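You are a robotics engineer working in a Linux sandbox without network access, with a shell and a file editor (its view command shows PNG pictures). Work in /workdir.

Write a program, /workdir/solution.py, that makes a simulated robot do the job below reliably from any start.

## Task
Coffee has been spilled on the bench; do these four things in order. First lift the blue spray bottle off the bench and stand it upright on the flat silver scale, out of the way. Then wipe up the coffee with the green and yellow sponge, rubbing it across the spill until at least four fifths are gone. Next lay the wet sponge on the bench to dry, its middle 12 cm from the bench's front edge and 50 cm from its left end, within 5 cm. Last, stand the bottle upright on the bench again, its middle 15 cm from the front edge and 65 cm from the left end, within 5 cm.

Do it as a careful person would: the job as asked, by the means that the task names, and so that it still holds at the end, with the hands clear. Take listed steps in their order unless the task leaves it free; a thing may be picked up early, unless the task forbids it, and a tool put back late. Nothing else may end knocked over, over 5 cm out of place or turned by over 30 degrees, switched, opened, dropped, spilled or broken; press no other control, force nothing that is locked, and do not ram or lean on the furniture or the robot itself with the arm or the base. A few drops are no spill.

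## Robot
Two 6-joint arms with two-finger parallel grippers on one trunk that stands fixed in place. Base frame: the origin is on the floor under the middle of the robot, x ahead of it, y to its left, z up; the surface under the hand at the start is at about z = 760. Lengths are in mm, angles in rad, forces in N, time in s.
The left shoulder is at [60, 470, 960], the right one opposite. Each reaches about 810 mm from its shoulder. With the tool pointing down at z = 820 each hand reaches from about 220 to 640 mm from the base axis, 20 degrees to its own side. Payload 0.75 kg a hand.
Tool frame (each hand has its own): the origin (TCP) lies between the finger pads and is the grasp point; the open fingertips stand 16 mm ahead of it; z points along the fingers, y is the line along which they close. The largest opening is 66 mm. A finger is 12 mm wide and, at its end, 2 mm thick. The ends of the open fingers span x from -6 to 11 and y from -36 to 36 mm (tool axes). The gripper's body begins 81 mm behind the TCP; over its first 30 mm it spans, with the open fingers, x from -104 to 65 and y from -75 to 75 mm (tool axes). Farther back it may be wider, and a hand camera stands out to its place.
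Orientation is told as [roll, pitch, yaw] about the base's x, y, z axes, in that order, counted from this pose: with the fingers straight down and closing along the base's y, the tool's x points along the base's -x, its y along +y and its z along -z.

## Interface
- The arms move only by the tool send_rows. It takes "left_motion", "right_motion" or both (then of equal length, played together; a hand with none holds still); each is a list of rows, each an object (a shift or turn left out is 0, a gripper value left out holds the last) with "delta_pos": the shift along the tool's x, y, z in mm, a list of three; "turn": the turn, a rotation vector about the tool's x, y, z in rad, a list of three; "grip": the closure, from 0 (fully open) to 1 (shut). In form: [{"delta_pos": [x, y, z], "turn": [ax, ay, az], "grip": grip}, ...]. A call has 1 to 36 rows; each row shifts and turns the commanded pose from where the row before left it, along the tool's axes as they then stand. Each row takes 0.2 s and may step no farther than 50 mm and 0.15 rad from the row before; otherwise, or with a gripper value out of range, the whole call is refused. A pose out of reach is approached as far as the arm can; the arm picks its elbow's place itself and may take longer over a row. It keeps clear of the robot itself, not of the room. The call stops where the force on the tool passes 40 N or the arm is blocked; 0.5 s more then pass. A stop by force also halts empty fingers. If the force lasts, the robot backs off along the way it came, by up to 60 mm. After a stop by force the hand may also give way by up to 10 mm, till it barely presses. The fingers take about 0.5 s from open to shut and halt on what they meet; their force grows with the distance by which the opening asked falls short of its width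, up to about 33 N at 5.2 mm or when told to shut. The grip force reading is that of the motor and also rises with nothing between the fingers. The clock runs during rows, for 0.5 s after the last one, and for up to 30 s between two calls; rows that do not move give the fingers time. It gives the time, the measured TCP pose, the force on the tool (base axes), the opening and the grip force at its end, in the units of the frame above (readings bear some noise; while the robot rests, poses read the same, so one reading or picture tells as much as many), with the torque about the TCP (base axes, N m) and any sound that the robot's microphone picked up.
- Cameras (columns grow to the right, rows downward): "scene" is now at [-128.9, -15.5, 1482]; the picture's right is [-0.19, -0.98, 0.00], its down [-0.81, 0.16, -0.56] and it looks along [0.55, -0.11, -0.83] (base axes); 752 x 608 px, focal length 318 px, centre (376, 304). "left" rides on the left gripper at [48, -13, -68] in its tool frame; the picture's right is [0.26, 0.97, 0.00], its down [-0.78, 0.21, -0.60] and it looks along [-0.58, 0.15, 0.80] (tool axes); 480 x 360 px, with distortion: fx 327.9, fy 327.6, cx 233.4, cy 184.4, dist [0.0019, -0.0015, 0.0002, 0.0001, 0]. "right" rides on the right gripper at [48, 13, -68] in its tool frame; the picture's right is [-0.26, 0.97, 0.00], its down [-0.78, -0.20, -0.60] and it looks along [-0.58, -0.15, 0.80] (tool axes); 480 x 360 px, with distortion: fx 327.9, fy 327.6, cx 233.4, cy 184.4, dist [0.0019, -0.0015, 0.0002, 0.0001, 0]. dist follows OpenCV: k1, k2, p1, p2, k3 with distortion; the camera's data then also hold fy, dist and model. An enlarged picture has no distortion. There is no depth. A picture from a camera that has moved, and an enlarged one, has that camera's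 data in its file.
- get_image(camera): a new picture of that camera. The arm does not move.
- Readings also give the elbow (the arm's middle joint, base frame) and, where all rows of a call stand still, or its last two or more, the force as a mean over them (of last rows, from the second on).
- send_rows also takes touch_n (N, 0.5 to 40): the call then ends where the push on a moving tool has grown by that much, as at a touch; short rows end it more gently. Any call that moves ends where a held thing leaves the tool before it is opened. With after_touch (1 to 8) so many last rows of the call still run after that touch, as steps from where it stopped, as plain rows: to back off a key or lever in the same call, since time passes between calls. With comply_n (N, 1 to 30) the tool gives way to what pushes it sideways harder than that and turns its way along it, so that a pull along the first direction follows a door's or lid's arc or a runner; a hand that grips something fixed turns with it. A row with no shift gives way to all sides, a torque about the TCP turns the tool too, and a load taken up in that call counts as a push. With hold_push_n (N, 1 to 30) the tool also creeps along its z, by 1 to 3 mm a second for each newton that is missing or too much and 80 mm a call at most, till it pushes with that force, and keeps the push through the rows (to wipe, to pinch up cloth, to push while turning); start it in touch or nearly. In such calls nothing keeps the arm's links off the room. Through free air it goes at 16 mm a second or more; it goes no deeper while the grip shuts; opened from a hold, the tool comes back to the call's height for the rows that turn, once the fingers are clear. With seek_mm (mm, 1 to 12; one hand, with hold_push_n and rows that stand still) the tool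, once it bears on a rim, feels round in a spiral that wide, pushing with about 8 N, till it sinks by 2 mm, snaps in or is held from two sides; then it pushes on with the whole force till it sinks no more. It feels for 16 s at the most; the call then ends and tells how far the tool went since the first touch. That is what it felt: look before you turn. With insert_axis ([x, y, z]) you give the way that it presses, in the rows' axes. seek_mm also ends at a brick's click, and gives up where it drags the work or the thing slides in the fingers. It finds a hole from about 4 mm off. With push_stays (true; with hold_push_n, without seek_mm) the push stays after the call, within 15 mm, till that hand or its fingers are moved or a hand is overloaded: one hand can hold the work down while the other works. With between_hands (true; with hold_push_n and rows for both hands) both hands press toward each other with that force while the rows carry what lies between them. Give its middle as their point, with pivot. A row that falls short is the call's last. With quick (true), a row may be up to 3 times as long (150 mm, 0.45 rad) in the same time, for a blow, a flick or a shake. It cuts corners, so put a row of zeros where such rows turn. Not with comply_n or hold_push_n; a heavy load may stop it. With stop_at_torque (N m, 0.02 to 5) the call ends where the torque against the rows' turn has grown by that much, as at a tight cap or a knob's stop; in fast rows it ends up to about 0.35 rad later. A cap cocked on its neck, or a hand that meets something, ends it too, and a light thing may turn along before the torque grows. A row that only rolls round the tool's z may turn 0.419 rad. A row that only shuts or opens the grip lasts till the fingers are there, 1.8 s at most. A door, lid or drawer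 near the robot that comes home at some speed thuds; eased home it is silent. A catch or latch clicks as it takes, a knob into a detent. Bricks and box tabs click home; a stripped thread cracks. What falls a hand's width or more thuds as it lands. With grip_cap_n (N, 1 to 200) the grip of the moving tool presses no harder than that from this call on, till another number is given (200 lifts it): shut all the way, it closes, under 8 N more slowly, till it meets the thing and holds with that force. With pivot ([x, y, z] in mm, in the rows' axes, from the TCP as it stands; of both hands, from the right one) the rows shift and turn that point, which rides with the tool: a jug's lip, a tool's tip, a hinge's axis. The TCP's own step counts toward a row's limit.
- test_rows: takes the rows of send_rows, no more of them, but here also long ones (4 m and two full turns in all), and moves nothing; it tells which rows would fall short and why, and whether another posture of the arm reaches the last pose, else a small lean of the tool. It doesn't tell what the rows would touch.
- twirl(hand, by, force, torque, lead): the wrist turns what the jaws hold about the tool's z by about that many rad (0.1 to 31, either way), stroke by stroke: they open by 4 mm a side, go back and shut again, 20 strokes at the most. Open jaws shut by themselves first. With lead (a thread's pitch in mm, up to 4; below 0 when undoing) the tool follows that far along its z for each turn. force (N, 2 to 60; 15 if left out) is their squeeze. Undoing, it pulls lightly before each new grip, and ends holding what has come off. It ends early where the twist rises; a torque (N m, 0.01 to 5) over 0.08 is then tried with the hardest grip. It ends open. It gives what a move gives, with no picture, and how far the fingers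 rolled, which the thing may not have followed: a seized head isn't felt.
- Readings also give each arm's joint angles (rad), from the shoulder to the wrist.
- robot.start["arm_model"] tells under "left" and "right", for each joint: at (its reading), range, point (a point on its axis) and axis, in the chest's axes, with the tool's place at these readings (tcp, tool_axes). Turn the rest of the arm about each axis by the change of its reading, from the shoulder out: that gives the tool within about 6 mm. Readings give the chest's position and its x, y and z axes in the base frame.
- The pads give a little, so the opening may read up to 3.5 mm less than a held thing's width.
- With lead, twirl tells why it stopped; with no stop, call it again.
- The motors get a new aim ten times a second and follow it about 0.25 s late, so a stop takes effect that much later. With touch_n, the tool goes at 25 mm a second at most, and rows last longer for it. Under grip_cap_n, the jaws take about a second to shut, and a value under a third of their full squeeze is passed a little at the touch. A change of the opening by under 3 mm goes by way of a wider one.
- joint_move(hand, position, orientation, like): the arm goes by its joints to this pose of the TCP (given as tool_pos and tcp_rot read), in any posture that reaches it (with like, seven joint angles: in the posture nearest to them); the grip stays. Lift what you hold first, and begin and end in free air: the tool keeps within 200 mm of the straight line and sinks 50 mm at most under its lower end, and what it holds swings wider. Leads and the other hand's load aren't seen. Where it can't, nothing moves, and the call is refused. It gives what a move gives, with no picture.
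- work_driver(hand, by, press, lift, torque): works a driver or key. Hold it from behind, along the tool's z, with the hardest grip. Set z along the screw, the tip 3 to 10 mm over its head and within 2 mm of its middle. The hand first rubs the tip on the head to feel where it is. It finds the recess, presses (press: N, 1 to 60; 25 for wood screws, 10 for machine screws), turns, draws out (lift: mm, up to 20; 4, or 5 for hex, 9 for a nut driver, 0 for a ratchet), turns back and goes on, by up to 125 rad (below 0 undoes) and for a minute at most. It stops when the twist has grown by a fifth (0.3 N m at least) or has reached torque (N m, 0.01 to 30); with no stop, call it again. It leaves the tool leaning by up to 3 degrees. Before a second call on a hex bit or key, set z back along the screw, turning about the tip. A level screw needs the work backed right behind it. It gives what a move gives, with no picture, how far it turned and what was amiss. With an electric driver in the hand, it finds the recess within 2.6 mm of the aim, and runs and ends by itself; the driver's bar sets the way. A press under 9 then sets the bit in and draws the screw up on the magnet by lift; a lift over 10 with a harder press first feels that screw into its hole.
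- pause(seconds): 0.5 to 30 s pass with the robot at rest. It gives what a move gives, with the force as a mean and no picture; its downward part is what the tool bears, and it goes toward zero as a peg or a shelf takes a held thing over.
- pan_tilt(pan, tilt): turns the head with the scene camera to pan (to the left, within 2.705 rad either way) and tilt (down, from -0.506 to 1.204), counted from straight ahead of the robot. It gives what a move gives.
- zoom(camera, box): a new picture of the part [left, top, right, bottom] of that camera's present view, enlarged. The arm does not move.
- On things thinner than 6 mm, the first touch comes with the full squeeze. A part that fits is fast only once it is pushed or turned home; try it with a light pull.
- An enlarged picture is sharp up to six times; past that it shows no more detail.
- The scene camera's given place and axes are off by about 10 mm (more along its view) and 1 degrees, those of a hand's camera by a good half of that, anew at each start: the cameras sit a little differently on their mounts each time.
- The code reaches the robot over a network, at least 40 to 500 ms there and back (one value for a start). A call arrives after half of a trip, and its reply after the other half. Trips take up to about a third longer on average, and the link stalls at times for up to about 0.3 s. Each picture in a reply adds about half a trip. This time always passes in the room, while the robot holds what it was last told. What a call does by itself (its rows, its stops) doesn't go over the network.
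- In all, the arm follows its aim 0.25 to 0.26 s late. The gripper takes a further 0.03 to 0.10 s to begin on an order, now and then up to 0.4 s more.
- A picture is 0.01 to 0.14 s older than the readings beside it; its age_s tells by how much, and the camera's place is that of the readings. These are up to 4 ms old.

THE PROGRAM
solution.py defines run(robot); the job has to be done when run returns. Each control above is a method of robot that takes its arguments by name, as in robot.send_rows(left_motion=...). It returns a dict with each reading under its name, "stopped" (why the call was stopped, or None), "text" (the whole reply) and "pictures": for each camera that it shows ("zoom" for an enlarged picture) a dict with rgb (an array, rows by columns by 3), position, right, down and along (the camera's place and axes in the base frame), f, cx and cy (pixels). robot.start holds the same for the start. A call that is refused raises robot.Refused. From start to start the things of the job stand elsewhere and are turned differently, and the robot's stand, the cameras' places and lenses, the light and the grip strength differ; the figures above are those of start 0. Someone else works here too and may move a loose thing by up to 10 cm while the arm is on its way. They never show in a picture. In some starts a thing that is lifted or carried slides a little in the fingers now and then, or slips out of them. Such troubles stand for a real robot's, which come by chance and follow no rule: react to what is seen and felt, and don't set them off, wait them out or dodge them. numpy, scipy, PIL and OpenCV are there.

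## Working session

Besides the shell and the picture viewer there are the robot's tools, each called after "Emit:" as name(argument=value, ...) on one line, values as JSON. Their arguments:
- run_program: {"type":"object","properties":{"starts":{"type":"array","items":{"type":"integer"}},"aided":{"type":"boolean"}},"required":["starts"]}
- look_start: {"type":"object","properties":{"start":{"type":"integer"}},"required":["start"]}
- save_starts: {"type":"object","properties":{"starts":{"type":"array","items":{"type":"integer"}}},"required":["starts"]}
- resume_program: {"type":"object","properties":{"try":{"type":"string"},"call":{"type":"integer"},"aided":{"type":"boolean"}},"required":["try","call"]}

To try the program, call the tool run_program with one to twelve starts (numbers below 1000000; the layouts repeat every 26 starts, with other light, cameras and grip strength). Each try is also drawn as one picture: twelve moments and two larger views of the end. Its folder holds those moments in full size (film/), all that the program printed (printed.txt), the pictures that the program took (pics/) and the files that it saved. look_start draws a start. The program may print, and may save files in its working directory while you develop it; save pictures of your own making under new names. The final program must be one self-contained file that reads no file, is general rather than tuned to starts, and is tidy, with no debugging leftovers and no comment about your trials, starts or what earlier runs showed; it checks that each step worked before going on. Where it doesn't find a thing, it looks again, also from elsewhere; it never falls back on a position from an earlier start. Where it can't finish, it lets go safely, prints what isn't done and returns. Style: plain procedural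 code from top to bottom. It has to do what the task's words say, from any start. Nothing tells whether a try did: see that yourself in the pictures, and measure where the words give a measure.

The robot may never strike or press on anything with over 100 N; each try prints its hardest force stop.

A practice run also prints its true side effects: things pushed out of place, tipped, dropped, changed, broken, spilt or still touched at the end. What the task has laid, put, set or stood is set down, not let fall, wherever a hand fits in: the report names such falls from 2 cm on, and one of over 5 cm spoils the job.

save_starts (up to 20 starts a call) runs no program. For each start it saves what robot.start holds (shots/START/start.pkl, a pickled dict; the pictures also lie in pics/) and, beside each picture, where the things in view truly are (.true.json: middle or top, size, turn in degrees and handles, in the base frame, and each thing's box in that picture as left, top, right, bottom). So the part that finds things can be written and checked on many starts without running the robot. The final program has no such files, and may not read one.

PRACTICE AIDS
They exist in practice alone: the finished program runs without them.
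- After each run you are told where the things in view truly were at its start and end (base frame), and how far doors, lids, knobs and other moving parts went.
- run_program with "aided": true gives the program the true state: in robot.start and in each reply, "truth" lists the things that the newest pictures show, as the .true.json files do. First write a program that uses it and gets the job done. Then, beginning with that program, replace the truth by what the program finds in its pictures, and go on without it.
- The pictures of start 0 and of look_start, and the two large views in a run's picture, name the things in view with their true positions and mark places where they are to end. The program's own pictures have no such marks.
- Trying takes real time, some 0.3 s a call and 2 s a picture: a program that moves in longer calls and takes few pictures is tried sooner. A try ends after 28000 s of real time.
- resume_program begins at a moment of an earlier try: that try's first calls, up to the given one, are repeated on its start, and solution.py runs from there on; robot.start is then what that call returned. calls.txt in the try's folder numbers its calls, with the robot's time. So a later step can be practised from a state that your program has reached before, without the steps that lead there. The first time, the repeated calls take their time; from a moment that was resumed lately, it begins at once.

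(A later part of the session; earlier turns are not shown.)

```bash
cd /workdir && cat src/e_task.py
```

```text
# ---------------------------------------------------------------- planning a grip

def awkwardness(hand, pos, rot, thing, lifting):
    """The arm's strain, plus the bottle's weight far out on the arm, or a sponge arm's nearness to the scale."""
    if thing is BOTTLE:
        excess = (np.linalg.norm((pos - SHOULDER[hand])[:2]) - (610 if lifting else 645)) / 30
    else:
        wrist = SHOULDER[hand] + wrist_from_shoulder(hand, pos, rot)
        arm = np.r_[np.linspace(pos, wrist, 3), np.linspace(wrist, SHOULDER[hand], 12)]
        excess = (170 - np.linalg.norm((arm - known["scale"][0])[:, :2], axis=1).min()) / 40
    return strain(hand, pos, rot) + max(excess, 0) ** 2


def plan_grip(thing, pos, rot, destinations, finals=np.radians(np.arange(-180, 180, 15))):
    """The easiest way to grip the thing across its y axis and carry it to the destinations.

    Gives its cost, the hand, the tool's turn from the thing (0 or pi), its lean and its heading at the destinations.
    """
    best = (np.inf,)
    height = BENCH_Z + thing["carried at"]
    for hand, flip, lean in itertools.product(SHOULDER, (0.0, np.pi), np.linspace(0, thing["most lean"], 9)):
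        heading = heading_of(rot[:, 0]) + flip
        start = np.r_[pos[:2], height], attitude(heading, lean)
        first = awkwardness(hand, *start, thing, True)
        grip_cost = 0.6 * lean / thing["most lean"] + 0.3 * known["failed"].count((hand, flip, lean))
        if abs(wrap(heading - outward(hand, pos))) > np.radians(110) or first + grip_cost > best[0]:
            continue
        for final in finals[abs(wrap(finals - outward(hand, destinations[0]))) < np.pi / 2]:
            ends = [(np.r_[place[:2], height], attitude(final, lean)) for place in destinations]
            way = [awkwardness(hand, *between(start, end, share), thing, False) for end in ends for share in (0.3, 0.7, 1.0)]
            turning = 0.07 * abs(wrap(final - heading)) + 0.03 * abs(wrap(final - outward(hand, destinations[0])))
            best = min(best, (max(first, *way) + grip_cost + turning, hand, flip, lean, final))
    return best


def grip_pose(pos, rot, grip, flip, lean):
    """The point at which the thing is held, and the tool's rotation then."""
    return pos + tilt_of(rot).T @ rot @ grip, rot @ attitude(flip, lean)


def put_back(robot, hand):
    """Sets down what the fingers still hold, where it was last on the bench or the scale."""
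    if "rest" in known and 8 < readings[hand + "_opening"] < 63:
        pos, rot = tool_pose(hand)
        move(robot, hand, np.r_[known["rest"][:2], pos[2]], rot, 10.0)
        lower_till_borne(robot, hand, 120)


def let_go(robot):
    """Sets down whatever a hand holds, opens it and parks it."""
    for hand in SHOULDER:
        if np.linalg.norm(tool_pose(hand)[0] - PARK[hand]) > 30:
            for action in (put_back, release, park):
                try:
                    action(robot, hand)
                except (RuntimeError, robot.Refused) as trouble:
                    print(f"While letting go: {trouble}")
    known.pop("rest", None)
    known.pop("sponge grip", None)


# ---------------------------------------------------------------- the bottle

def bottle_viewpoint(hand, pos, grip_heading):
    """A tool pose, short of the bottle and over its top, from which the hand camera sees all of it aslant."""
    headings = outward(hand, pos) + np.radians(np.arange(-60, 61, 10))
    views = [(pos + about_z(heading) @ (-150, 0, 262), attitude(heading, np.radians(18))) for heading in headings]
    aslant = abs(wrap(headings - grip_heading)) - 0.5 - 0.2 * (len(known["failed"]) % 3)
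    costs = np.array([strain(hand, *view) for view in views]) + 0.2 * abs(aslant)
    return views[np.argmin(costs)]


def take_bottle(robot, hand, seen, flip, lean):
    """Grips the flat sides of the bottle's head; gives the bottle's pose as the scene camera then has it."""
    travel(robot, hand, *bottle_viewpoint(hand, seen[0], heading_of(seen[1][:, 0]) + flip))
    pos, rot = measure(robot, hand, BOTTLE, *seen, FROM_AFAR)
    tcp, tool = grip_pose(pos, rot, BOTTLE_GRIP, flip, lean)
    near = tcp + tool @ (35, 0, -55 - 30 * np.sin(lean))
    if near[2] < pos[2] + 245:
        move(robot, hand, np.r_[near[:2], pos[2] + 262], tool, 25.0)
    move(robot, hand, near, tool, 20.0)
    pos, rot = measure(robot, hand, BOTTLE, pos, rot, FROM_NEAR)
    # From behind, little shows but the collar, and the bottle seems farther off than it is.
    tcp, tool = grip_pose(pos, rot, BOTTLE_GRIP - (0 if flip else 14, 0, 0), flip, lean)
    move(robot, hand, tcp, tool, 12.0, within=4.0)
    if not 19 < set_grip(robot, hand, 1.0, grip_cap_n=200) < 29:
        raise RuntimeError("the fingers missed the bottle's head")
    known["rest"] = tool_pose(hand)[0]
    guess = np.r_[(pos - known["biases"][-1])[:2], seen[0][2]], tilt_of(rot).T @ rot
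    seen = sight_bottle(robot, hand, *guess, GRIPPED) or (seen[0], guess[1])
    known["biases"].append(pos - seen[0])
    return seen


def bottle_in_hand(robot, hand, held, standing):
    """The pose of the bottle that stood at `standing` when the tool, at the pose `held`, took it."""
    if readings[hand + "_opening"] < 15:
        raise RuntimeError("the bottle slipped out of the fingers")
    pos, rot = tool_pose(hand)
    turn = about_z(Rotation.from_matrix(rot @ held[1].T).as_rotvec()[2])
    expected = standing[0] + pos - held[0], turn @ standing[1]
    return sight_bottle(robot, hand, *expected, HANGING) or expected


def carry_bottle(robot, seen, place, plan):
    """Takes the bottle and stands it on the place (both as the scene camera has them)."""
    if plan[0] == np.inf:
        raise RuntimeError("neither arm reaches the bottle")
    _, hand, flip, lean, final = plan
    known["grip"] = hand, flip, lean
    standing = take_bottle(robot, hand, seen, flip, lean)
    held = tool_pose(hand)
    rise = BENCH_Z + CARRY_HEIGHT - standing[0][2]
    move(robot, hand, held[0] + 12 * UP, held[1], 10.0)
    move(robot, hand, held[0] + rise * UP, held[1], 10.0, within=5.0)
    if bottle_in_hand(robot, hand, held, standing)[0][2] < BENCH_Z + CARRY_HEIGHT - 16:
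        raise RuntimeError("the bottle slid in the fingers")

    tool = about_z(wrap(final - heading_of(standing[1][:, 0]) - flip)) @ held[1]
    move(robot, hand, held[0] + np.r_[(place - standing[0])[:2], rise], tool, 20.0)
    known["rest"] = tool_pose(hand)[0]
    pos, rot = bottle_in_hand(robot, hand, held, standing)
    if rot[2, 2] < np.cos(0.16):
        tcp, tool = tool_pose(hand)
        move(robot, hand, tcp + max(place[2] + 20 - pos[2], 0) * UP, tilt_of(rot).T @ tool, 10.0)
        pos, rot = bottle_in_hand(robot, hand, held, standing)
    tcp, tool = tool_pose(hand)
    move(robot, hand, tcp + place + 8 * UP - pos, tool, 8.0)
    lower_till_borne(robot, hand, 70)
    del known["rest"]
    release(robot, hand)
    park(robot, hand)


# ---------------------------------------------------------------- the sponge

# The sponge is as wide as the open fingers, so they roll in: one goes down beside it and keeps pushing it
# while the other passes its far edge. Each stage is roll, shift across and height over the pose of the grip.
ROLL_IN = ((0.3, 7.5, 43), (0.3, 7.5, 22), (0.29, -5.0, 22), (0.0, -21.0, 9))


def roll_in_pose(tips, tool, side, stage):
    """The tool's pose at or between the stages of rolling in, with the finger on that side (1 or -1) first."""
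    roll, shift, height = (np.interp(stage, range(len(ROLL_IN)), column) for column in np.transpose(ROLL_IN))
    across = side * tool[:, 1]
    rot = Rotation.from_rotvec(roll * np.cross(UP, across)).as_matrix() @ tool
    return tips + shift * across + height * UP - rot @ FINGERTIPS, rot


def straddle_sponge(robot, hand, pos, rot, flip, lean):
    """Brings the open fingers down on both sides of the sponge; gives its pose then."""
    tips, tool = grip_pose(pos, rot, SPONGE_GRIP, flip, lean)
    nearer = np.sign(tool[:, 1] @ (SHOULDER[hand] - tips))
    side = min((nearer, -nearer), key=lambda side: max(strain(hand, *roll_in_pose(tips, tool, side, 1)), 0.3))
    move(robot, hand, *roll_in_pose(tips + 4 * UP, tool, side, 0), 12.0)
    pos, rot = measure(robot, hand, SPONGE, pos, rot, FROM_NEAR)
    tips, tool = grip_pose(pos, rot, SPONGE_GRIP, flip, lean)
    for stage in (0, 1):
        move(robot, hand, *roll_in_pose(tips, tool, side, stage), 5.0, within=2.5)
    follow(robot, hand, [tool_pose(hand)] + [roll_in_pose(tips, tool, side, stage) for stage in np.linspace(1, 3, 25)[1:]])
    pos, rot = measure(robot, hand, SPONGE, pos + ROLL_IN[-1][1] * side * tool[:, 1], rot, NUDGED)
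    tips, tool = grip_pose(pos, rot, SPONGE_GRIP, flip, lean)
    if abs((tips - tool_pose(hand)[0]) @ tool[:, 1]) > 3.5:
        raise RuntimeError("the fingers are not round the sponge")
    move(robot, hand, tips - tool @ FINGERTIPS, tool, 4.0, within=3.0)
    return pos, rot


def tip_sponge(robot, hand, pos, rot, flip, lean):
    """Lays a sponge that stands on its edge flat, by a push from its green side."""
    tips, tool = grip_pose(pos, rot, 50 * UP, flip, lean)
    tcp = tips - tool @ FINGERTIPS
    move(robot, hand, tcp + 35 * UP, tool, 12.0)
    move(robot, hand, tcp, tool, 8.0, within=4.0)
    move(robot, hand, tcp + 60 * about_z(heading_of(rot[:, 1]))[:, 0], tool, 5.0)
    park(robot, hand)


def take_sponge(robot, destinations):
    """Grips the sponge across its width and lifts it.

    Notes the hand, the TCP's offset from the lying sponge as the scene camera has it, and the rotation to work with.
    """
    shape, seen = find_sponge(robot)
    plan = plan_grip(SPONGE, *seen, destinations)
    if plan[0] == np.inf:
        raise RuntimeError("neither arm reaches the sponge")
    _, hand, flip, lean, final = plan
    known["grip"] = hand, flip, lean
    grips = [grip_pose(seen[0] + known["biases"][-1], seen[1], SPONGE_GRIP, flip, share * lean) for share in (1, 0.5, 0)]
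    views = [(tips + tool @ (25, 0, -130), tool) for tips, tool in grips]
    travel(robot, hand, *min(views, key=lambda view: max(strain(hand, *view), 0.3)))
    pos, rot = measure(robot, hand, shape, *seen, FROM_AFAR)
    if shape is SPONGE_ON_EDGE:
        tip_sponge(robot, hand, pos, rot, flip, lean)
        raise RuntimeError("the sponge stood on its edge")
    bias = pos - seen[0]
    known["biases"].append(bias)
    if np.linalg.norm(known["biases"][:-1] - bias, axis=1).min() > 22:
        raise RuntimeError("the sponge is not where it was seen")

    pos, rot = straddle_sponge(robot, hand, pos, rot, flip, lean)
    set_grip(robot, hand, 1.0, grip_cap_n=7)
    held, tool = tool_pose(hand)
    known["rest"] = held
    known["sponge grip"] = hand, held - np.r_[(pos - bias)[:2], BENCH_Z], about_z(wrap(final - heading_of(rot[:, 0]) - flip)) @ tool
    move(robot, hand, held + SPONGE_LIFT * UP, tool, 12.0)
    check_sponge(hand)


def check_sponge(hand):
    if not 34 < readings[hand + "_opening"] < 63:
        raise RuntimeError("the sponge is not properly in the fingers")


def move_sponge(robot, place, height, step):
    """Moves the held sponge to this height over a place on the bench."""
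    hand, offset, tool = known["sponge grip"]
    move(robot, hand, place + offset + height * UP, tool, step)
    known["rest"] = tool_pose(hand)[0]
    check_sponge(hand)


def strokes_over(patch):
    """Places for the sponge's middle that rub it to and fro across the whole patch."""
    low, high = np.percentile(patch, (1, 99), axis=0)
    along = (high - low)[0] / 2 + 8
    aside = max((high - low)[1] / 2 - SPONGE_HALF[1], 4)
    corners = [(1, 1), (-1, 1), (1, 0), (-1, -1), (1, -1), (-1, 0), (0, 0)]
    return [(low + high) / 2 + (x * along, y * aside, 0) for x, y in corners]


# ---------------------------------------------------------------- the four steps
# Each looks first. It gives True if its work is seen to be done, and else does it and gives False.

def bottle_to_scale(robot):
    known["scale"] = middle, rot = find_scale(robot)
    pan = middle + PAN_BEHIND_MIDDLE * rot[:, 0]
    seen = find_bottle(robot)
    if np.linalg.norm(seen[0] - pan) < 30:
        return True
    # If one arm is hard put to go all the way, the bottle is first stood beside the scale, within easy reach of both.
    beside = np.r_[pan[:2], BENCH_Z] + rot @ (15, np.copysign(SCALE_HALF[1] + 63, seen[0][1] - pan[1]), 0)
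    direct = plan_grip(BOTTLE, *seen, [pan])
    first_leg = plan_grip(BOTTLE, *seen, [beside], np.radians([-90, 90]))
    if first_leg[0] + 0.5 < direct[0] and np.linalg.norm(seen[0] - beside) > 15:
        carry_bottle(robot, seen, beside, first_leg)
    else:
        carry_bottle(robot, seen, pan, direct)
    return False


def wipe_spill(robot):
    if "spill" not in known:
        known["spill"], known["wipes"] = find_spill(robot), 0
    spill, aside = known["spill"], bench_place(*SPONGE_PLACE)
    coffee = coffee_left(robot, spill)
    if known["wipes"] and len(coffee) < 0.06 * len(spill):
        return True
    strokes = strokes_over(coffee if known["wipes"] else spill)
    if "sponge grip" not in known:
        take_sponge(robot, [spill.mean(axis=0), strokes[1], strokes[4], aside])
    press = min(3 + 2.5 * known["wipes"], 9)
    move_sponge(robot, strokes[0], SPONGE_LIFT, 25.0)
    move_sponge(robot, strokes[0], -press, 6.0)
    for place in strokes[1:]:
        move_sponge(robot, place, -press, 14.0)
    known["wipes"] += 1
    move_sponge(robot, strokes[-1], SPONGE_LIFT, 10.0)
    move_sponge(robot, aside + (0, 20, 0), SPONGE_LIFT, 25.0)
    return False


def lay_sponge(robot):
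    place = bench_place(*SPONGE_PLACE)
    if "sponge grip" not in known:
        shape, (pos, _) = find_sponge(robot)
        if shape is SPONGE and np.linalg.norm(pos - place) < 28:
            return True
        take_sponge(robot, [place])
    move_sponge(robot, place, SPONGE_LIFT, 25.0)
    move_sponge(robot, place, -1, 6.0)
    hand = known.pop("sponge grip")[0]
    del known["rest"]
    release(robot, hand)
    park(robot, hand)
    return False


def bottle_to_bench(robot):
    place = bench_place(*BOTTLE_PLACE)
    seen = find_bottle(robot)
    if np.linalg.norm(seen[0] - place) < 25:
        return True
    carry_bottle(robot, seen, place, plan_grip(BOTTLE, *seen, [place]))
    return False


def survey(robot):
    for hand in SHOULDER:
        park(robot, hand)
    known["bench"] = find_bench(robot)
    return True


STEPS = (
    ("find the bench", survey),
    ("stand the bottle on the scale", bottle_to_scale),
    ("wipe up the coffee", wipe_spill),
    ("lay the sponge in its place", lay_sponge),
    ("stand the bottle in its place", bottle_to_bench),
)


def complete(robot, step):
    """Repeats a step till it is seen to be done; after any trouble the hands let go and it starts afresh."""
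    known.update(grip=None, failed=[])
    for _ in range(8):
        try:
            if step(robot):
                return True
        except (RuntimeError, robot.Refused) as trouble:
            print(f"Starting afresh, as {trouble}")
            known["failed"].append(known["grip"])
            let_go(robot)
    return False


def run(robot):
    readings.update(robot.start)
    known.clear()
    known.update(arms=robot.start["arm_model"], biases=[np.zeros(3)])
    for number, (_, step) in enumerate(STEPS):
        if not complete(robot, step):
            let_go(robot)
            print("Not done: " + "; ".join(name for name, _ in STEPS[number:]))
            return
    print("All four steps are done.")
```

```bash
cd /workdir && cat src/b_vision.py
```

```text
# ---------------------------------------------------------------- geometry

def about_z(angle):
    return Rotation.from_euler("z", angle).as_matrix()


def heading_of(vector):
    return float(np.arctan2(vector[1], vector[0]))


def wrap(angle):
    return (angle + np.pi) % (2 * np.pi) - np.pi


def camera_axes(pic):
    return np.array([pic["right"], pic["down"], pic["along"]]).T


def to_pixels(pic, in_camera):
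    depth = np.maximum(in_camera[..., 2:], 5.0)
    return (pic["cx"], pic["cy"]) + pic["f"] * in_camera[..., :2] / depth


def project(pic, points):
    return to_pixels(pic, (np.asarray(points, float) - pic["position"]) @ camera_axes(pic))


def grid(x_range, y_range, step, z):
    """Points of a level plane; rows run along x, columns along y."""
    x, y = np.meshgrid(np.arange(*x_range, step), np.arange(*y_range, step), indexing="ij")
    return np.dstack([x, y, np.full(x.shape, z)])


def sample(pic, image, points):
    """Values of an image of this picture where the points (rows by columns by 3) show."""
    pixels = project(pic, points).astype(np.float32)
    return cv2.remap(image, pixels[..., 0], pixels[..., 1], cv2.INTER_LINEAR)


# ---------------------------------------------------------------- colours and shapes

def ramp(value, zero, one):
    return np.clip((value - zero) / (one - zero), 0, 1)


def colour_maps(pic):
    """How strongly each pixel has each colour of interest, from 0 to 1."""
    if "colours" not in pic:
        smooth = cv2.GaussianBlur(pic["rgb"].astype(np.float32) / 255, (0, 0), 0.7)
        hue, sat, val = cv2.split(cv2.cvtColor(smooth, cv2.COLOR_RGB2HSV))
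        lit = ramp(val, 0.04, 0.09)
        blue = ramp(hue, 195, 205) * ramp(hue, 255, 240) * ramp(sat, 0.35, 0.65) * lit
        green = ramp(hue, 70, 95) * ramp(hue, 185, 170) * ramp(sat, 0.11, 0.22) * lit
        pic["colours"] = {
            "orange": ramp(hue, 8, 16) * ramp(hue, 48, 42) * ramp(sat, 0.55, 0.8) * ramp(val, 0.08, 0.16),
            "yellow": ramp(hue, 24, 34) * ramp(hue, 95, 70) * ramp(sat, 0.4, 0.6) * lit,
            "brown": ramp(hue, 2, 10) * ramp(hue, 50, 42) * ramp(sat, 0.45, 0.7) * lit,
            "green": green,
            "blue": blue,
            "blue or green": np.minimum(blue + green, 1),
            "saturation": sat,
            "log": np.log(smooth.mean(axis=2) + 0.03),
        }
    return pic["colours"]


def oval(half_x, half_y, z, power=1.0):
    angle = np.linspace(0, 2 * np.pi, 20, endpoint=False)
    unit = np.c_[np.cos(angle), np.sin(angle)]
    return np.c_[np.sign(unit) * abs(unit) ** power * (half_x, half_y), np.full(len(angle), z)]


def slab(outline_xz, half_y):
    return np.array([[x, y, z] for x, z in outline_xz for y in (-half_y, half_y)], float)


def rounded_block(half, radius, z_low, z_high):
    angle = np.radians(np.arange(7.5, 360, 15))
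    unit = np.c_[np.cos(angle), np.sin(angle)]
    outline = np.sign(unit) * (half - radius) + unit * radius
    return np.array([[x, y, z] for x, y in outline for z in (z_low, z_high)])


# Each thing is a set of convex parts with their share of two colours. Its origin is the middle of
# its underside and z points up; x points along the bottle's nozzle and along the sponge's length.
BOTTLE = {
    "name": "bottle",
    "carried at": BOTTLE_GRIP[2] + CARRY_HEIGHT,
    "most lean": np.radians(76),
    "colours": ("orange", "blue or green"),
    "weights": (1.0, 0.5),
    "yaws": np.radians(np.arange(0, 360, 30)),
    "parts": [
        ((0, 1), np.r_[oval(41, 26, 4, 0.8), oval(41, 26, 15, 0.8)]),
        ((0, 0.85), np.r_[oval(41, 26, 15, 0.8), oval(41, 26, 57, 0.8)]),
        ((0, 0), np.r_[oval(41, 27, 15, 0.8)[12:19], oval(41, 27, 57, 0.8)[12:19]]),
        ((0, 0.95), np.r_[oval(41, 26, 57, 0.8), oval(41, 26, 86, 0.8)]),
        ((0, 1), np.r_[oval(41, 26, 86, 0.8), oval(27, 19, 115), oval(12, 12, 142)]),
        ((0, 1), np.r_[oval(12.5, 12.5, 142), oval(12.5, 12.5, 164)]),
        ((1, 0), np.r_[oval(16, 16, 164), oval(16, 16, 181.5)]),
        ((1, 0), np.r_[oval(10, 10, 181.5), oval(10, 10, 196)]),
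        ((0, 0), slab([(-38, 194), (0, 194), (45, 203), (45, 224), (-27, 225)], 11.6)),
        ((0, 0), slab([(-41, 183.5), (-35, 183.5), (-18, 194), (-27, 225)], 11.6)),
        ((1, 0), slab([(45, 206), (58, 206), (58, 221), (45, 221)], 7.5)),
        ((1, 0), slab([(32, 203), (38, 203), (46.7, 176.5), (40.7, 176.5)], 6.4)),
        ((1, 0), slab([(39.6, 156), (43.8, 156), (46.7, 176.5), (40.7, 176.5)], 6.4)),
    ],
}
SPONGE = {
    "name": "sponge",
    "carried at": 40.0,
    "most lean": np.radians(40),
    "colours": ("green", "yellow"),
    "weights": (1.0, 0.5),
    "yaws": np.radians(np.arange(0, 180, 30)),
    "parts": [
        ((0, 1), rounded_block(SPONGE_HALF, 8, 0, 25)),
        ((1, 0), rounded_block(SPONGE_HALF - 0.5, 8, 25, SPONGE_HEIGHT - 0.5)),
    ],
}
# The sponge standing on a long edge, with its yellow side toward y.
SPONGE_ON_EDGE = {
    **SPONGE,
    "yaws": BOTTLE["yaws"],
    "parts": [(colour, points[:, (0, 2, 1)] * (1, -1, 1) + (0, SPONGE_HEIGHT / 2, SPONGE_HALF[1]))
              for colour, points in SPONGE["parts"]],
}
# How far off a first guess at a pose may be: shifts along x, y and z, tilts about x and y, and yaw.
STANDING = (40, 40, 0, 0, 0, 1.0)
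GRIPPED = (30, 30, 0, 0, 0, 0.03)
HANGING = (8, 8, 18, 0.1, 0.1, 0.1)
FROM_AFAR = (30, 30, 4, 0.05, 0.05, 0.1)
FROM_NEAR = (15, 15, 4, 0.04, 0.04, 0.05)
NUDGED = (15, 15, 4, 0.04, 0.04, 0.1)


# ---------------------------------------------------------------- fitting a shape to a picture

def outlines(pic, thing, pos, rot):
    """The parts' outlines in the picture with their colours, farthest first."""
    axes = camera_axes(pic)
    parts = [(colour, (points @ rot.T + pos - pic["position"]) @ axes) for colour, points in thing["parts"]]
    parts.sort(key=lambda part: -np.linalg.norm(part[1], axis=1).min())
    return [(colour, cv2.convexHull(to_pixels(pic, points).astype(np.float32))[:, 0]) for colour, points in parts]


def cut_window(pic, thing, pos, rot, size):
    """The colour maps around the thing, scaled so that it spans about `size` pixels."""
    corners = np.vstack([outline for _, outline in outlines(pic, thing, pos, rot)])
    limit = np.array(pic["rgb"].shape[1::-1])
    low, high = np.clip(corners.min(axis=0), 0, limit), np.clip(corners.max(axis=0), 0, limit)
    span = max((high - low).max(), 20.0)
    low = np.clip(low - 0.35 * span, 0, limit - 8).astype(int)
    high = np.clip(high + 0.35 * span, low + 8, limit).astype(int)
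    shape = np.maximum((high - low) * size / span, 4).astype(int)
    maps = colour_maps(pic)
    layers = [maps[name] for name in thing["colours"]] + [pic.get("unhidden", np.ones_like(maps["log"]))]
    cut = cv2.resize(np.dstack(layers)[low[1]:high[1], low[0]:high[0]], tuple(shape), interpolation=cv2.INTER_AREA)
    return {"low": low, "scale": shape / (high - low), "seen": cut[..., :2], "unhidden": cut[..., 2:]}


def draw(pic, thing, pos, rot, window):
    """The colour maps that the thing would give in the window."""
    rows, columns = window["seen"].shape[:2]
    canvas = np.zeros((3 * rows, 3 * columns, 3), np.uint8)
    for colour, outline in outlines(pic, thing, pos, rot):
        corners = (outline + 0.5 - window["low"]) * 3 * window["scale"] - 0.5
        cv2.fillConvexPoly(canvas, np.round(16 * corners).astype(np.int32), (255 * colour[0], 255 * colour[1], 0), 8, 4)
    return cv2.resize(canvas, (columns, rows), interpolation=cv2.INTER_AREA)[..., :2].astype(np.float32) / 255


def nudged(pos, rot, change, pivot):
    """The pose shifted by change[:3], turned about its z by change[5] and tilted about the pivot by change[3:5]."""
    tilt = Rotation.from_rotvec(np.r_[change[3:5], 0]).as_matrix()
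    return pivot + tilt @ (pos + change[:3] - pivot), tilt @ rot @ about_z(change[5])


def refine(pic, thing, pos, rot, spread, sizes, rounds=8):
    """The pose near the given one that fits the picture best, found by Gauss-Newton steps in ever finer windows.

    `spread` tells how far off each number of nudged() is likely to be; 0 keeps that number as it is.
    """
    spread = np.array(spread, float)
    pivot = pic.get("pivot", pos)
    change = np.zeros(6)
    for size in sizes:
        window = cut_window(pic, thing, *nudged(pos, rot, change, pivot), size)
        pixel = np.linalg.norm(pos - pic["position"]) / (pic["f"] * window["scale"][0])
        blur = max(1.0, 55 / size)
        weight = window["unhidden"] * np.float32(thing["weights"]) * np.float32(pixel * np.sqrt(1.4 * blur / size))
        steps = np.diag(np.repeat([0.7, 0.014], 3) * pixel)[spread > 0]

        def misfit(trial):
            drawn = draw(pic, thing, *nudged(pos, rot, trial, pivot), window)
            return np.r_[cv2.GaussianBlur((drawn - window["seen"]) * weight, (0, 0), blur).ravel(), trial / (spread + 1e-9)]

        error = misfit(change)
        for _ in range(rounds):
            slopes = np.array([misfit(change + step) - misfit(change - step) for step in steps]) / 2
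            stride = -np.linalg.solve(slopes @ slopes.T, slopes @ error) @ steps
            trials = [(misfit(change + share * stride), share) for share in (2.0, 1.0, 0.4)]
            better, share = min(trials, key=lambda trial: trial[0] @ trial[0])
            if better @ better > 0.9999 * (error @ error):
                break
            change, error = change + share * stride, better
    return nudged(pos, rot, change, pivot)


def agreement(pic, thing, pos, rot):
    """For each of the thing's two colours, the share of its expected area that shows that colour."""
    window = cut_window(pic, thing, pos, rot, 100)
    drawn = draw(pic, thing, pos, rot, window) * window["unhidden"]
    return np.minimum(drawn, window["seen"]).sum(axis=(0, 1)) / (drawn.sum(axis=(0, 1)) + 10)


def fit_standing(pic, thing, pos):
    """Pose of a thing that stands level at the height of pos, somewhere near it, at any yaw."""
    fits = [refine(pic, thing, pos, about_z(yaw), STANDING, (36,), 5) for yaw in thing["yaws"]]
    fits.sort(key=lambda fit: -agreement(pic, thing, *fit) @ thing["weights"])
    fits = [refine(pic, thing, *fit, STANDING, (110,)) for fit in fits[:3]]
    return max(fits, key=lambda fit: agreement(pic, thing, *fit) @ thing["weights"])


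def peaks(score, points, count, apart):
    """The places of the highest scores, some way apart."""
    score, found = score.copy(), []
    while len(found) < count and score.max() > 0.1:
        found.append(points[np.unravel_index(score.argmax(), score.shape)])
        score[np.linalg.norm(points - found[-1], axis=2) < apart] = 0
    return found


def bottle_candidates(pic):
    """Places where something blue stands up under something orange."""
    maps = colour_maps(pic)
    points = grid((200, 640), (-480, 480), 5.0, BENCH_Z)
    blue = np.mean([sample(pic, maps["blue"], points + z * UP) for z in range(90, 151, 10)], axis=0)
    orange = cv2.blur(cv2.dilate(sample(pic, maps["orange"], points + 178 * UP), np.ones((5, 5))), (7, 7))
    return peaks(cv2.blur(blue, (5, 3)) * (0.2 + 0.8 * orange), points, 4, 60)


def sponge_candidates(pic):
    """Places of sponge-sized green or yellow patches, greener and nearer ones first."""
    maps = colour_maps(pic)
    points = grid((200, 660), (-480, 560), 5.0, BENCH_Z)
    colour = cv2.blur(sample(pic, maps["green"] + 0.5 * maps["yellow"], points + SPONGE_HEIGHT * UP), (13, 13))
    return peaks(colour * (1 - points[..., 0] / 900), points, 5, 70)


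# ---------------------------------------------------------------- bench, scale, spill and fingers in a picture

def innermost_edge(pic, start, outward, length, width):
    """The first long, straight step from light to dark on the way outward from start, at bench height.

    Gives the middle of that line and its turn from square to `outward`, or None.
    """
    maps = colour_maps(pic)
    usable = cv2.erode(np.float32(maps["blue"] < 0.15), np.ones((5, 5)))
    points = grid((0, width), (-length / 2, length / 2), 2.0, 0.0)
    turns = np.arange(-0.12, 0.121, 0.004)
    scores = []
    for turn in turns:
        sheared = points - points[..., 1:2] * (np.tan(turn), 0, 0)
        placed = sheared @ about_z(outward).T + start
        view, valid = sample(pic, maps["log"], placed), sample(pic, usable, placed) > 0.99
        scores.append((np.clip(view[:-3] - view[3:], -0.15, 0.15) * valid[:-3] * valid[3:]).mean(axis=1))
    scores = np.array(scores)
    best = cv2.GaussianBlur(scores, (3, 3), 0).max(axis=0)
    strong = np.flatnonzero(best > max(0.6 * best.max(), 0.045))
    if len(strong) == 0:
        return None
    row = strong[0] + best[strong[0]:strong[0] + 6].argmax()
    turn = turns[cv2.GaussianBlur(scores, (3, 3), 0)[:, row].argmax()]
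    return start + about_z(outward) @ (points[row, 0, 0] + 3, 0, 0), turn


def bench_edges(pic):
    """A point of the bench's front edge, a point of its left end and the heading square to the front edge."""
    front = innermost_edge(pic, np.array([420.0, 50.0, BENCH_Z]), np.pi, 800, 300)
    if front is None:
        return None
    point, heading = front
    end = innermost_edge(pic, point + about_z(heading) @ (250, 250, 0), heading + np.pi / 2, 480, 650)
    return None if end is None else (point, end[0], heading)


def scale_outline(pic, heading, around, radius):
    """Middle, yaw and clearness of the scale within `radius` of a place.

    It is a light, uncoloured rectangle with dark figures and a dark button near its front.
    """
    maps = colour_maps(pic)
    points = grid((-radius - 120, radius + 120), (-radius - 100, radius + 100), 2.5, 0.0)
    half_x, half_y = np.round(SCALE_HALF / 2.5).astype(int)
    best = (-1.0, None, None)
    for yaw in heading + np.radians(np.arange(-44, 45, 2)):
        placed = points @ about_z(yaw).T + around
        view = sample(pic, maps["log"], placed)
        along_x = np.roll(view, -1, 0) - np.roll(view, 1, 0)
        along_y = np.roll(view, -1, 1) - np.roll(view, 1, 1)
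        sides = []
        for sign in (1, -1):
            across = cv2.dilate(cv2.blur(np.clip(sign * along_x, -0.1, 0.25), (2 * half_y - 11, 1)), np.ones((3, 1)))
            lengthwise = cv2.dilate(cv2.blur(np.clip(sign * along_y, -0.1, 0.25), (1, 2 * half_x - 11)), np.ones((1, 3)))
            sides += [np.roll(across, sign * half_x, 0), np.roll(lengthwise, sign * half_y, 1)]
        specks = cv2.morphologyEx(view, cv2.MORPH_BLACKHAT, np.ones((11, 11)))
        specks = ramp(cv2.blur(np.minimum(specks, 0.5), (7, 5)), 0.05, 0.25)
        marks = np.minimum(*(np.roll(specks, np.round(-mark / 2.5).astype(int), (0, 1)) for mark in SCALE_MARKS))
        coloured = cv2.blur(sample(pic, maps["blue or green"], placed), (2 * half_y, 2 * half_x))
        score = cv2.GaussianBlur(np.mean(sides, axis=0) / 0.25 + 0.25 * marks - ramp(coloured, 0.25, 0.5), (0, 0), 0.8)
        score[(np.linalg.norm(points, axis=2) > radius) | (placed[..., 0] < 260) | (placed[..., 0] > 560)] = -1
        index = np.unravel_index(score.argmax(), score.shape)
        if score[index] > best[0]:
            best = (float(score[index]), placed[index], yaw)
    return best[1], best[2], best[0]


def brown_patches(pic, points):
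    """Mask, on a grid of bench points, of the brown patches with their glints filled in."""
    brown = np.uint8(sample(pic, colour_maps(pic)["brown"], points) > 0.5)
    contours, _ = cv2.findContours(brown, cv2.RETR_EXTERNAL, cv2.CHAIN_APPROX_SIMPLE)
    return cv2.drawContours(brown, contours, -1, 1, cv2.FILLED)


def finger_score(pics, offsets, gap):
    """How well the fingers' outline lies on dark-to-light edges if the camera sits off by each offset."""
    share = np.linspace(0.1, 0.9, 14)[:, None]
    starts, ends = [], []
    for side, (first, second) in itertools.product((1, -1), ((0, 1), (2, 3), (2, 3), (3, 4))):
        a, b = FINGER_OUTLINE[[first, second][::side]] * (1, side, 1)
        starts.append(a + (b - a) * share)
        ends.append(a + (b - a) * (share + 0.01))
    total = 0.0
    for pic in pics:
        here, ahead = (project(pic, np.vstack(points) - offsets[:, None]) for points in (starts, ends))
        along = (ahead - here) / np.linalg.norm(ahead - here, axis=-1, keepdims=True)
        inward = gap * along[..., ::-1] * (1, -1)
        outer, inner = (map_coordinates(pic["level"], np.moveaxis(at[..., ::-1], -1, 0), order=1, mode="nearest")
                        for at in (here - inward, here + inward))
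        total = total + np.tanh((outer - inner) / 4).mean(axis=-1)
    return total / len(pics)


def mount_offset(pics):
    """How far a hand camera sits from its stated place, from pictures (in the tool frame) of the open fingers."""
    across = np.arange(-18, 18.1, 1.5)
    offsets = np.array(list(itertools.product(across, across, np.arange(-16, 17, 4.0)))) @ camera_axes(pics[0]).T
    first = offsets[finger_score(pics, offsets, 3.5).argmax()]
    for gap in (3.0, 1.5):
        first = minimize(lambda offset: -finger_score(pics, offset[None], gap)[0], first, method="Nelder-Mead",
                         options={"initial_simplex": first + np.eye(4, 3, -1), "xatol": 0.03, "fatol": 1e-4}).x
    return first
```

```bash
cd /workdir && cat src/d_look.py src/z_debug.py; cat exp/e11.py; cat x.sh tl.sh lg.sh; cat t30.py
```

```text
# ---------------------------------------------------------------- looking

HEAD_POSES = ((0.15, 0.95), (0.5, 0.85), (-0.25, 0.9))


def scene_pictures(robot):
    """Whole pictures of the bench, one head pose after another for as long as they are asked for."""
    for pan, tilt in HEAD_POSES:
        if abs(np.subtract(readings["head pan, tilt"], (pan, tilt))).max() > 0.03:
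            readings.update(robot.pan_tilt(pan=pan, tilt=tilt))
        known["scene"] = robot.get_image(camera="scene")["pictures"]["scene"]
        yield known["scene"]


def zoom_on(robot, point, radius):
    """An enlarged picture of what lies within `radius` of the point."""
    pic = known["scene"]
    half = pic["f"] * radius / ((point - pic["position"]) @ pic["along"])
    limit = np.array(pic["rgb"].shape[1::-1])
    middle = np.clip(project(pic, point), half, limit - half)
    box = np.clip(np.r_[middle - half, middle + half], 0, np.r_[limit, limit])
    return robot.zoom(camera="scene", box=[int(value) for value in box])["pictures"]["zoom"]


def find_bench(robot):
    """The bench's front left corner and its axes: away from the front edge, and to the left."""
    for pic in scene_pictures(robot):
        edges = bench_edges(pic)
        if edges is not None:
            front, end, heading = edges
            axes = about_z(heading)
            return front + axes[:, 1] * ((end - front) @ axes[:, 1]), axes
    raise RuntimeError("the bench's edges were not found")


def bench_place(from_front, from_left):
    corner, axes = known["bench"]
    return corner + axes @ (from_front, -from_left, 0)


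def find_scale(robot):
    """The pose of the middle of the scale's top; once it is known, only its surroundings are searched."""
    around, radius = (known["scale"][0], 120) if "scale" in known else (np.array([400.0, 0.0, SCALE_TOP_Z]), 450)
    for pic in scene_pictures(robot):
        middle, yaw, clearness = scale_outline(pic, heading_of(known["bench"][1][:, 0]), around, radius)
        if clearness > 0.65:
            return middle, about_z(yaw)
    raise RuntimeError("the scale was not found")


def on_scale(pos, margin=0.0):
    middle, rot = known["scale"]
    return bool((abs((pos - middle) @ rot)[:2] < SCALE_HALF - margin).all())


def find_bottle(robot):
    """The pose of the standing bottle, as the scene camera has it."""
    for pic in scene_pictures(robot):
        for place in bottle_candidates(pic):
            close = zoom_on(robot, place + 120 * UP, 170)
            pos, rot = fit_standing(close, BOTTLE, place)
            if on_scale(pos - (20, 0, 0), 10):
                pos, rot = fit_standing(close, BOTTLE, np.r_[pos[0] - 15, pos[1], SCALE_TOP_Z])
            if (agreement(close, BOTTLE, pos, rot) > (0.6, 0.6)).all():
                return pos, rot
    raise RuntimeError("no standing bottle was found")


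def sight_bottle(robot, hand, pos, rot, spread):
    """The pose of the bottle in the hand, near the expected one, as the scene camera has it; None if it doesn't show."""
    close = zoom_on(robot, pos + 110 * UP, 190)
    tcp, tool = tool_pose(hand)
    forearm = [end + corner for end in (tcp - WRIST_TO_TCP * tool[:, 2], readings[hand + "_elbow"])
               for corner in np.r_[np.eye(3), -np.eye(3)] * 70]
    maps = colour_maps(close)
    free = free_view(close, (tcp + GRIPPER_HULL @ tool.T, forearm))
    close["unhidden"] = np.maximum(free, np.maximum(maps["orange"], maps["blue or green"]))
    close["pivot"] = pos + rot @ BOTTLE_GRIP
    fit = refine(close, BOTTLE, pos, rot, spread, (30, 60, 120))
    return fit if agreement(close, BOTTLE, *fit)[1] > 0.5 else None


def find_sponge(robot):
    """The sponge's shape, flat or on edge, and its pose as the scene camera has it."""
    for pic in scene_pictures(robot):
        for place in sponge_candidates(pic):
            close = zoom_on(robot, place + 16 * UP, 130)
            for shape, least in ((SPONGE, (0.75, 0.4)), (SPONGE_ON_EDGE, (0.55, 0.55))):
                pose = fit_standing(close, shape, place)
                if (agreement(close, shape, *pose) > least).all():
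                    return shape, pose
    raise RuntimeError("the sponge was not found")


def find_spill(robot):
    """Bench points, 1 mm apart, of the largest brown patch."""
    for pic in scene_pictures(robot):
        front = bench_place(0, 600)
        points = grid((front[0], front[0] + 280), (-450, 450), 2.0, BENCH_Z)
        middle, rot = known["scale"]
        clear = (abs((points - middle) @ rot)[..., :2] > SCALE_HALF + 20).any(axis=2)
        count, labels, stats, _ = cv2.connectedComponentsWithStats(brown_patches(pic, points) * clear)
        if count > 1 and stats[1:, cv2.CC_STAT_AREA].max() > 150:
            close, points = look_at_patch(robot, points[labels == 1 + stats[1:, cv2.CC_STAT_AREA].argmax()])
            return points[brown_patches(close, points) > 0]
    raise RuntimeError("the spill was not found")


def look_at_patch(robot, patch):
    """An enlarged picture of a patch of the bench, and a grid of points that covers the patch and its surroundings."""
    low, high = patch.min(axis=0) - 15, patch.max(axis=0) + 15
    close = zoom_on(robot, patch.mean(axis=0), np.linalg.norm(high - low) / 2 + 30)
    return close, grid((low[0], high[0]), (low[1], high[1]), 1.0, BENCH_Z)


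def coffee_left(robot, spill):
    """The points of the spill that don't yet look like the bare bench around it."""
    close, points = look_at_patch(robot, spill)
    rim = np.concatenate([points[0], points[-1], points[:, 0], points[:, -1]])
    maps = colour_maps(close)
    tint, light = (sample(close, maps[name], spill[None])[0] - np.median(sample(close, maps[name], rim[None]))
                   for name in ("saturation", "log"))
    return spill[(tint > 0.17) | (light < -0.7)]


def free_view(pic, bodies):
    """1 where none of the convex bodies covers the picture."""
    mask = np.ones(pic["rgb"].shape[:2], np.float32)
    for corners in bodies:
        cv2.fillConvexPoly(mask, cv2.convexHull(project(pic, corners).astype(np.int32)), 0)
    return cv2.erode(mask, np.ones((5, 5)))


def hand_picture(robot, hand):
    """A picture past the open fingers, with the camera's place put right by where they show in it."""
    pic = robot.get_image(camera=hand)["pictures"][hand]
    pos, rot = tool_pose(hand)
    in_tool = {name: pic[name] @ rot for name in ("right", "down", "along")}
    level = cv2.GaussianBlur(np.sqrt(pic["rgb"].max(axis=2).astype(np.float32)), (0, 0), 1)
    views = known.setdefault(hand + " views", [])
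    if len(views) < 4:
        views.append({**pic, **in_tool, "position": (pic["position"] - pos) @ rot, "level": level})
        known[hand + " mount"] = mount_offset(views)
    pic["position"] = pic["position"] + rot @ known[hand + " mount"]
    pic["unhidden"] = free_view(pic, [pos + FINGER_HULL * (1, side, 1) @ rot.T for side in (1, -1)])
    pic["pivot"] = pos
    return pic


def measure(robot, hand, thing, pos, rot, spread):
    """The thing's pose near the expected one, seen from the hand, in terms of that arm's readings.

    The hand is tilted a little from its reading, so the thing seems tilted; its place is put right for that.
    """
    pic = hand_picture(robot, hand)
    tcp = pic["pivot"]
    found, rot = refine(pic, thing, tcp + tilt_of(rot) @ (pos - tcp), rot, spread, (22, 60, 130))
    shown = agreement(pic, thing, found, rot) @ thing["weights"]
    found = tcp + tilt_of(rot).T @ (found - tcp)
    if shown < 0.65 or rot[2, 2] < np.cos(0.2) or np.linalg.norm(found - pos) > 50:
        raise RuntimeError(f"the {thing['name']} is not where it was seen")
    return found, rot


def tilt_of(rot):
    """The least rotation that takes the vertical to this rotation's z axis."""
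    axis = np.cross(UP, rot[:, 2])
    return Rotation.from_rotvec(axis / np.sinc(np.arccos(np.clip(rot[2, 2], -1, 1)) / np.pi)).as_matrix()




# ======== debug tail
import pickle as _pk, time as _time, traceback as _tb
np.set_printoptions(precision=1, suppress=True, linewidth=200)
_log = open("log.txt", "w"); _fits = []; _truth = {}; _calls = [0]
def _p(*a):
    _print(f"[{readings.get('clock', 0):6.1f} c{_calls[0]}]", *a, file=_log, flush=True)
_print = print
def print(*a):
    _p("PRINT", *a); _print(*[str(x)[:110] for x in a])
def _fmt(v):
    if isinstance(v, np.ndarray) and v.shape == (3, 3): return f"<yaw {np.degrees(heading_of(v[:, 0])):.1f} z {np.degrees(v[:2, 2])}>"
    if isinstance(v, np.ndarray) and v.ndim == 2: return f"<{len(v)} mean {v.mean(axis=0) if len(v) else 0}>"
    if isinstance(v, (tuple, list)): return "(" + ", ".join(_fmt(x) for x in v) + ")"
    if isinstance(v, float): return f"{v:.2f}"
    if isinstance(v, dict): return "{..}"
    return str(v)
def _wrap(name, extra=None):
    if name not in globals(): return
    f = globals()[name]
    def g(*a, **k):
        try: r = f(*a, **k)
        except Exception as e:
            _p(name, "RAISED", repr(e), _keep(a, k, None) if name in ("measure", "find_bottle", "find_sponge") and _last[0] else ""); raise
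        x = extra(a, k, r) if extra else ""
        if x is not None: _p(name, "" if r is None else "-> " + _fmt(r), x)
        return r
    globals()[name] = g
def _meas(a, k, r):
    if r is None: return ""
    pos, rot = tool_pose(a[1])
    return f"d {r[0] - a[3]} in tool {(r[0] + (206 if a[2] is BOTTLE else 32) * UP - pos) @ rot}"
_agreement = agreement; _last = [None]; _lastargs = [None]
def agreement(pic, thing, pos, rot):
    r = _agreement(pic, thing, pos, rot); _last[0] = (pic, thing, pos, rot, r); return r
_refine = refine
def refine(pic, thing, pos, rot, spread, *a):
    _lastargs[0] = (pos, rot, spread); return _refine(pic, thing, pos, rot, spread, *a)
def _keep(a, k, r):
    pic, thing, pos, rot, q = _last[0]
    im = np.ascontiguousarray(pic["rgb"][:, :, ::-1])
    if "unhidden" in pic: im[..., 2] = np.maximum(im[..., 2], 70 * (1 - pic["unhidden"]))
    for c, o in outlines(pic, thing, pos, rot): cv2.polylines(im, [np.round(o * 16).astype(np.int32)], True, (255, 0, 255), 1, cv2.LINE_AA, 4)
    n = len(_fits); cv2.imwrite(f"fit_{n:02d}.jpg", im); _fits.append(0)
    t = _truth.get("glass cleaner bottle" if thing is BOTTLE else "bench sponge"); e = ""
    _pk.dump(dict(pic={x: y for x, y in pic.items() if x != "colours"}, thing=thing["name"], args=_lastargs[0], fit=(pos, rot), truth=t, readings={x: y for x, y in readings.items() if x not in ("pictures", "truth", "text")}), open(f"fit_{n:02d}.pkl", "wb"))
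    if r is not None and isinstance(r[0], dict): r = r[1]
    if t and r is not None: e = f"err {r[0] + (r[1] @ (8.5, 0, 112.5) if thing is BOTTLE and 'unhidden' not in pic else 8.5 * r[1][:, 0] + 112.5 * UP if thing is BOTTLE else 16 * UP) - t['centre']}" + (f" tilt {t['tilt']}" if t.get("tilt") else "")
    return f"fit{n} q {np.round(q * 100)} {e}"
for _n in ("find_bench", "find_scale", "plan_grip", "find_spill", "coffee_left", "lower_till_borne", "let_go"): _wrap(_n)
def _moved(a, k, r):
    pos, rot = tool_pose(a[1]); return f"{a[1][0]} at {pos} err {pos - a[2]} rot {np.degrees(Rotation.from_matrix(rot @ a[3].T).magnitude()):.1f} w {np.linalg.norm(wrist_from_shoulder(a[1], pos, rot)):.0f} F {np.round(readings[a[1] + '_wrist_force'])} op {readings[a[1] + '_opening']}"
_wrap("send", lambda a, k, r: None)
_wrap("set_grip", lambda a, k, r: f"{tool_pose(a[1])[0]} {readings[a[1] + '_finger_force']}"); _wrap("move", _moved); _wrap("measure", lambda a, k, r: _meas(a, k, r) + " " + _keep(a, k, r)); _wrap("find_bottle", _keep); _wrap("find_sponge", _keep)
_wrap("sight_bottle", lambda a, k, r: ("" if r is None else f"d {r[0] - a[2]} ") + _keep(a, k, r))
_follow = follow; _jlog = []
def follow(robot, hand, poses):
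    j0, l0 = present_joints(hand), known.get(hand + " lead", 0 * JOINT_LAG); path = [j0]
    for pose in poses: path.append(joints_for(hand, pose, path[-1]))
    _follow(robot, hand, poses)
    _jlog.append(dict(lag=JOINT_LAG, hand=hand, path=np.array(path), lead=l0, end=present_joints(hand), pose=poses[-1], got=tool_pose(hand), opening=readings[hand + "_opening"], force=readings[hand + "_wrist_force"], call=_calls[0], J=forward(hand, path[-1])[2]))
    _pk.dump(_jlog, open("joints.pkl", "wb"))
class _Spy:
    def __init__(s, r): s.r = r
    def __getattr__(s, n):
        v = getattr(s.r, n)
        if n in ("start", "Refused"): return v
        def g(**k):
            _calls[0] += 1
            r = v(**k)
            for t in r.get("truth") or []: _truth[t["name"]] = t
            return r
        return g
_run = run
def run(robot):
    try: _run(_Spy(robot))
    except Exception: _p(_tb.format_exc()); _print("CRASH")
def tr():
    t = _truth.get("bench sponge"); return np.array(t["centre"]), t["top_z"]
def st(robot, hand):
    robot.get_image(camera=hand); c, top = tr(); return f"z{c[2]:.0f}+{top - c[2]:.0f}"
_m = measure; _notes = []
def measure(robot, hand, thing, pos, rot, spread):
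    r = _m(robot, hand, thing, pos, rot, spread)
    if spread is NUDGED:
        tcp, tool = tool_pose(hand); c, top = tr()
        _notes.append(f"passed z{c[2]:.0f}+{top - c[2]:.0f} yaw {np.degrees(Rotation.from_matrix(rot.T @ r[1]).as_rotvec())[2]:.0f} tips {np.round([((tcp + tool @ (2, s * 33, 16)) - r[0]) @ r[1][:, 2] for s in (1, -1)])}")
    return r
def leave(robot, hand, mode):
    set_grip(robot, hand, 0.0)
    pos, tool = tool_pose(hand)
    if mode == 0: move(robot, hand, pos + 36 * UP, tool, 6.0)
    else: follow(robot, hand, [(pos + 1.5 * k * UP + (2.0, 3.5)[mode - 1] * np.sin(k * np.pi / 2) * tool[:, 1], tool) for k in range(25)])
def run(robot):
    readings.update(robot.start); known.update(arms=robot.start["arm_model"], biases=[np.zeros(3)], failed=[])
    survey(robot); known["scale"] = find_scale(robot)
    spill = find_spill(robot); home = find_sponge(robot)[1][0]
    for trial in range(12):
        _notes.clear()
        try:
            take_sponge(robot, [spill.mean(axis=0), bench_place(*SPONGE_PLACE)])
            hand, offset, tool = known["sponge grip"]
            if trial % 2 == 0: known["sponge grip"] = hand, offset, tool_pose(hand)[1]
            place = home if trial % 2 == 0 else bench_place(*SPONGE_PLACE) + (0, 30, 0)
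            move_sponge(robot, place, SPONGE_LIFT, 25.0); move_sponge(robot, place, -1, 6.0)
            low = tool_pose(hand); _notes.append("set " + st(robot, hand)); c0 = tr()[0]
            for _ in range(3):
                leave(robot, hand, trial % 3); _notes.append(f"mode{trial % 3} " + st(robot, hand) + f" moved {np.linalg.norm((tr()[0] - c0)[:2]):.0f}")
                if tr()[1] < 794: break
                move(robot, hand, *low, 6.0)
            known.pop("sponge grip"); known.pop("rest"); park(robot, hand)
            _p("TRIAL", trial, f"lean {np.degrees(known['grip'][2]):.0f}", " | ".join(_notes))
        except RuntimeError as e:
            _p("TRIAL", trial, "FAILED", e, _notes); let_go(robot)
#!/bin/sh
cd /workdir; cat src/a_head.py src/b_vision.py src/c_motion.py src/d_look.py src/e_task.py "$@" src/z_debug.py > solution.py
#!/bin/sh
cd /workdir; for r in runs/$1_*; do echo $r; grep "TRIAL\|RAISED\|Error" $r/log.txt | sed 's/ \+/ /g; s/\[ /[/g; s/^\[[^]]*\]//' | cut -c1-260; done
#!/bin/sh
sed 's/RuntimeError//; s/ \+/ /g; s/\[ /[/g; s/\. / /g; s/\.\]/]/g; s/ \]/]/g; s/stopped in row/row/; s/the force on the tool passed its limit/FORCE/; s/ z \[0 0\]//; s/-0\b\([^.]\)/0\1/g; s/; the commanded pose.*//; s/(the readings are.*//' /workdir/runs/$1/log.txt | grep -v "find_bench" | cut -c1-175
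exec(open('t27.py').read().split("if __name__")[0])
import re
for run in ('026_start1', '026_start12'):
    d = [pickle.load(open(f, 'rb')) for f in sorted(glob.glob(f'runs/{run}/fit_*.pkl'))]
    d = [x for x in d if 'pivot' in x['pic'] and x['thing'] == 'sponge'][-1]; readings.update(d['readings']); tcp, tool = tool_pose('left')
    px = project(d['pic'], tcp + np.linspace((2, -32, 16), (2, 32, 16), 65) @ tool.T).astype(np.float32)
    calls = [l.split() for l in open(f'runs/{run}/calls.txt')]
    files = sorted(glob.glob(f'runs/{run}/pics/*_left.png'))[1:]
    out = []
    for f in files:
        pic = load(f); m = colour_maps(pic)
        v = cv2.remap(np.maximum(m['green'], m['yellow']), px[None, :, 0], px[None, :, 1], cv2.INTER_LINEAR)[0]
        idx = np.flatnonzero(v > 0.5)
        out.append(f"{f[-12:-9]}:z{pic['position'][2]:.0f}:{(v > 0.5).mean() * 100:.0f}")
    print(run, ' '.join(out))
```

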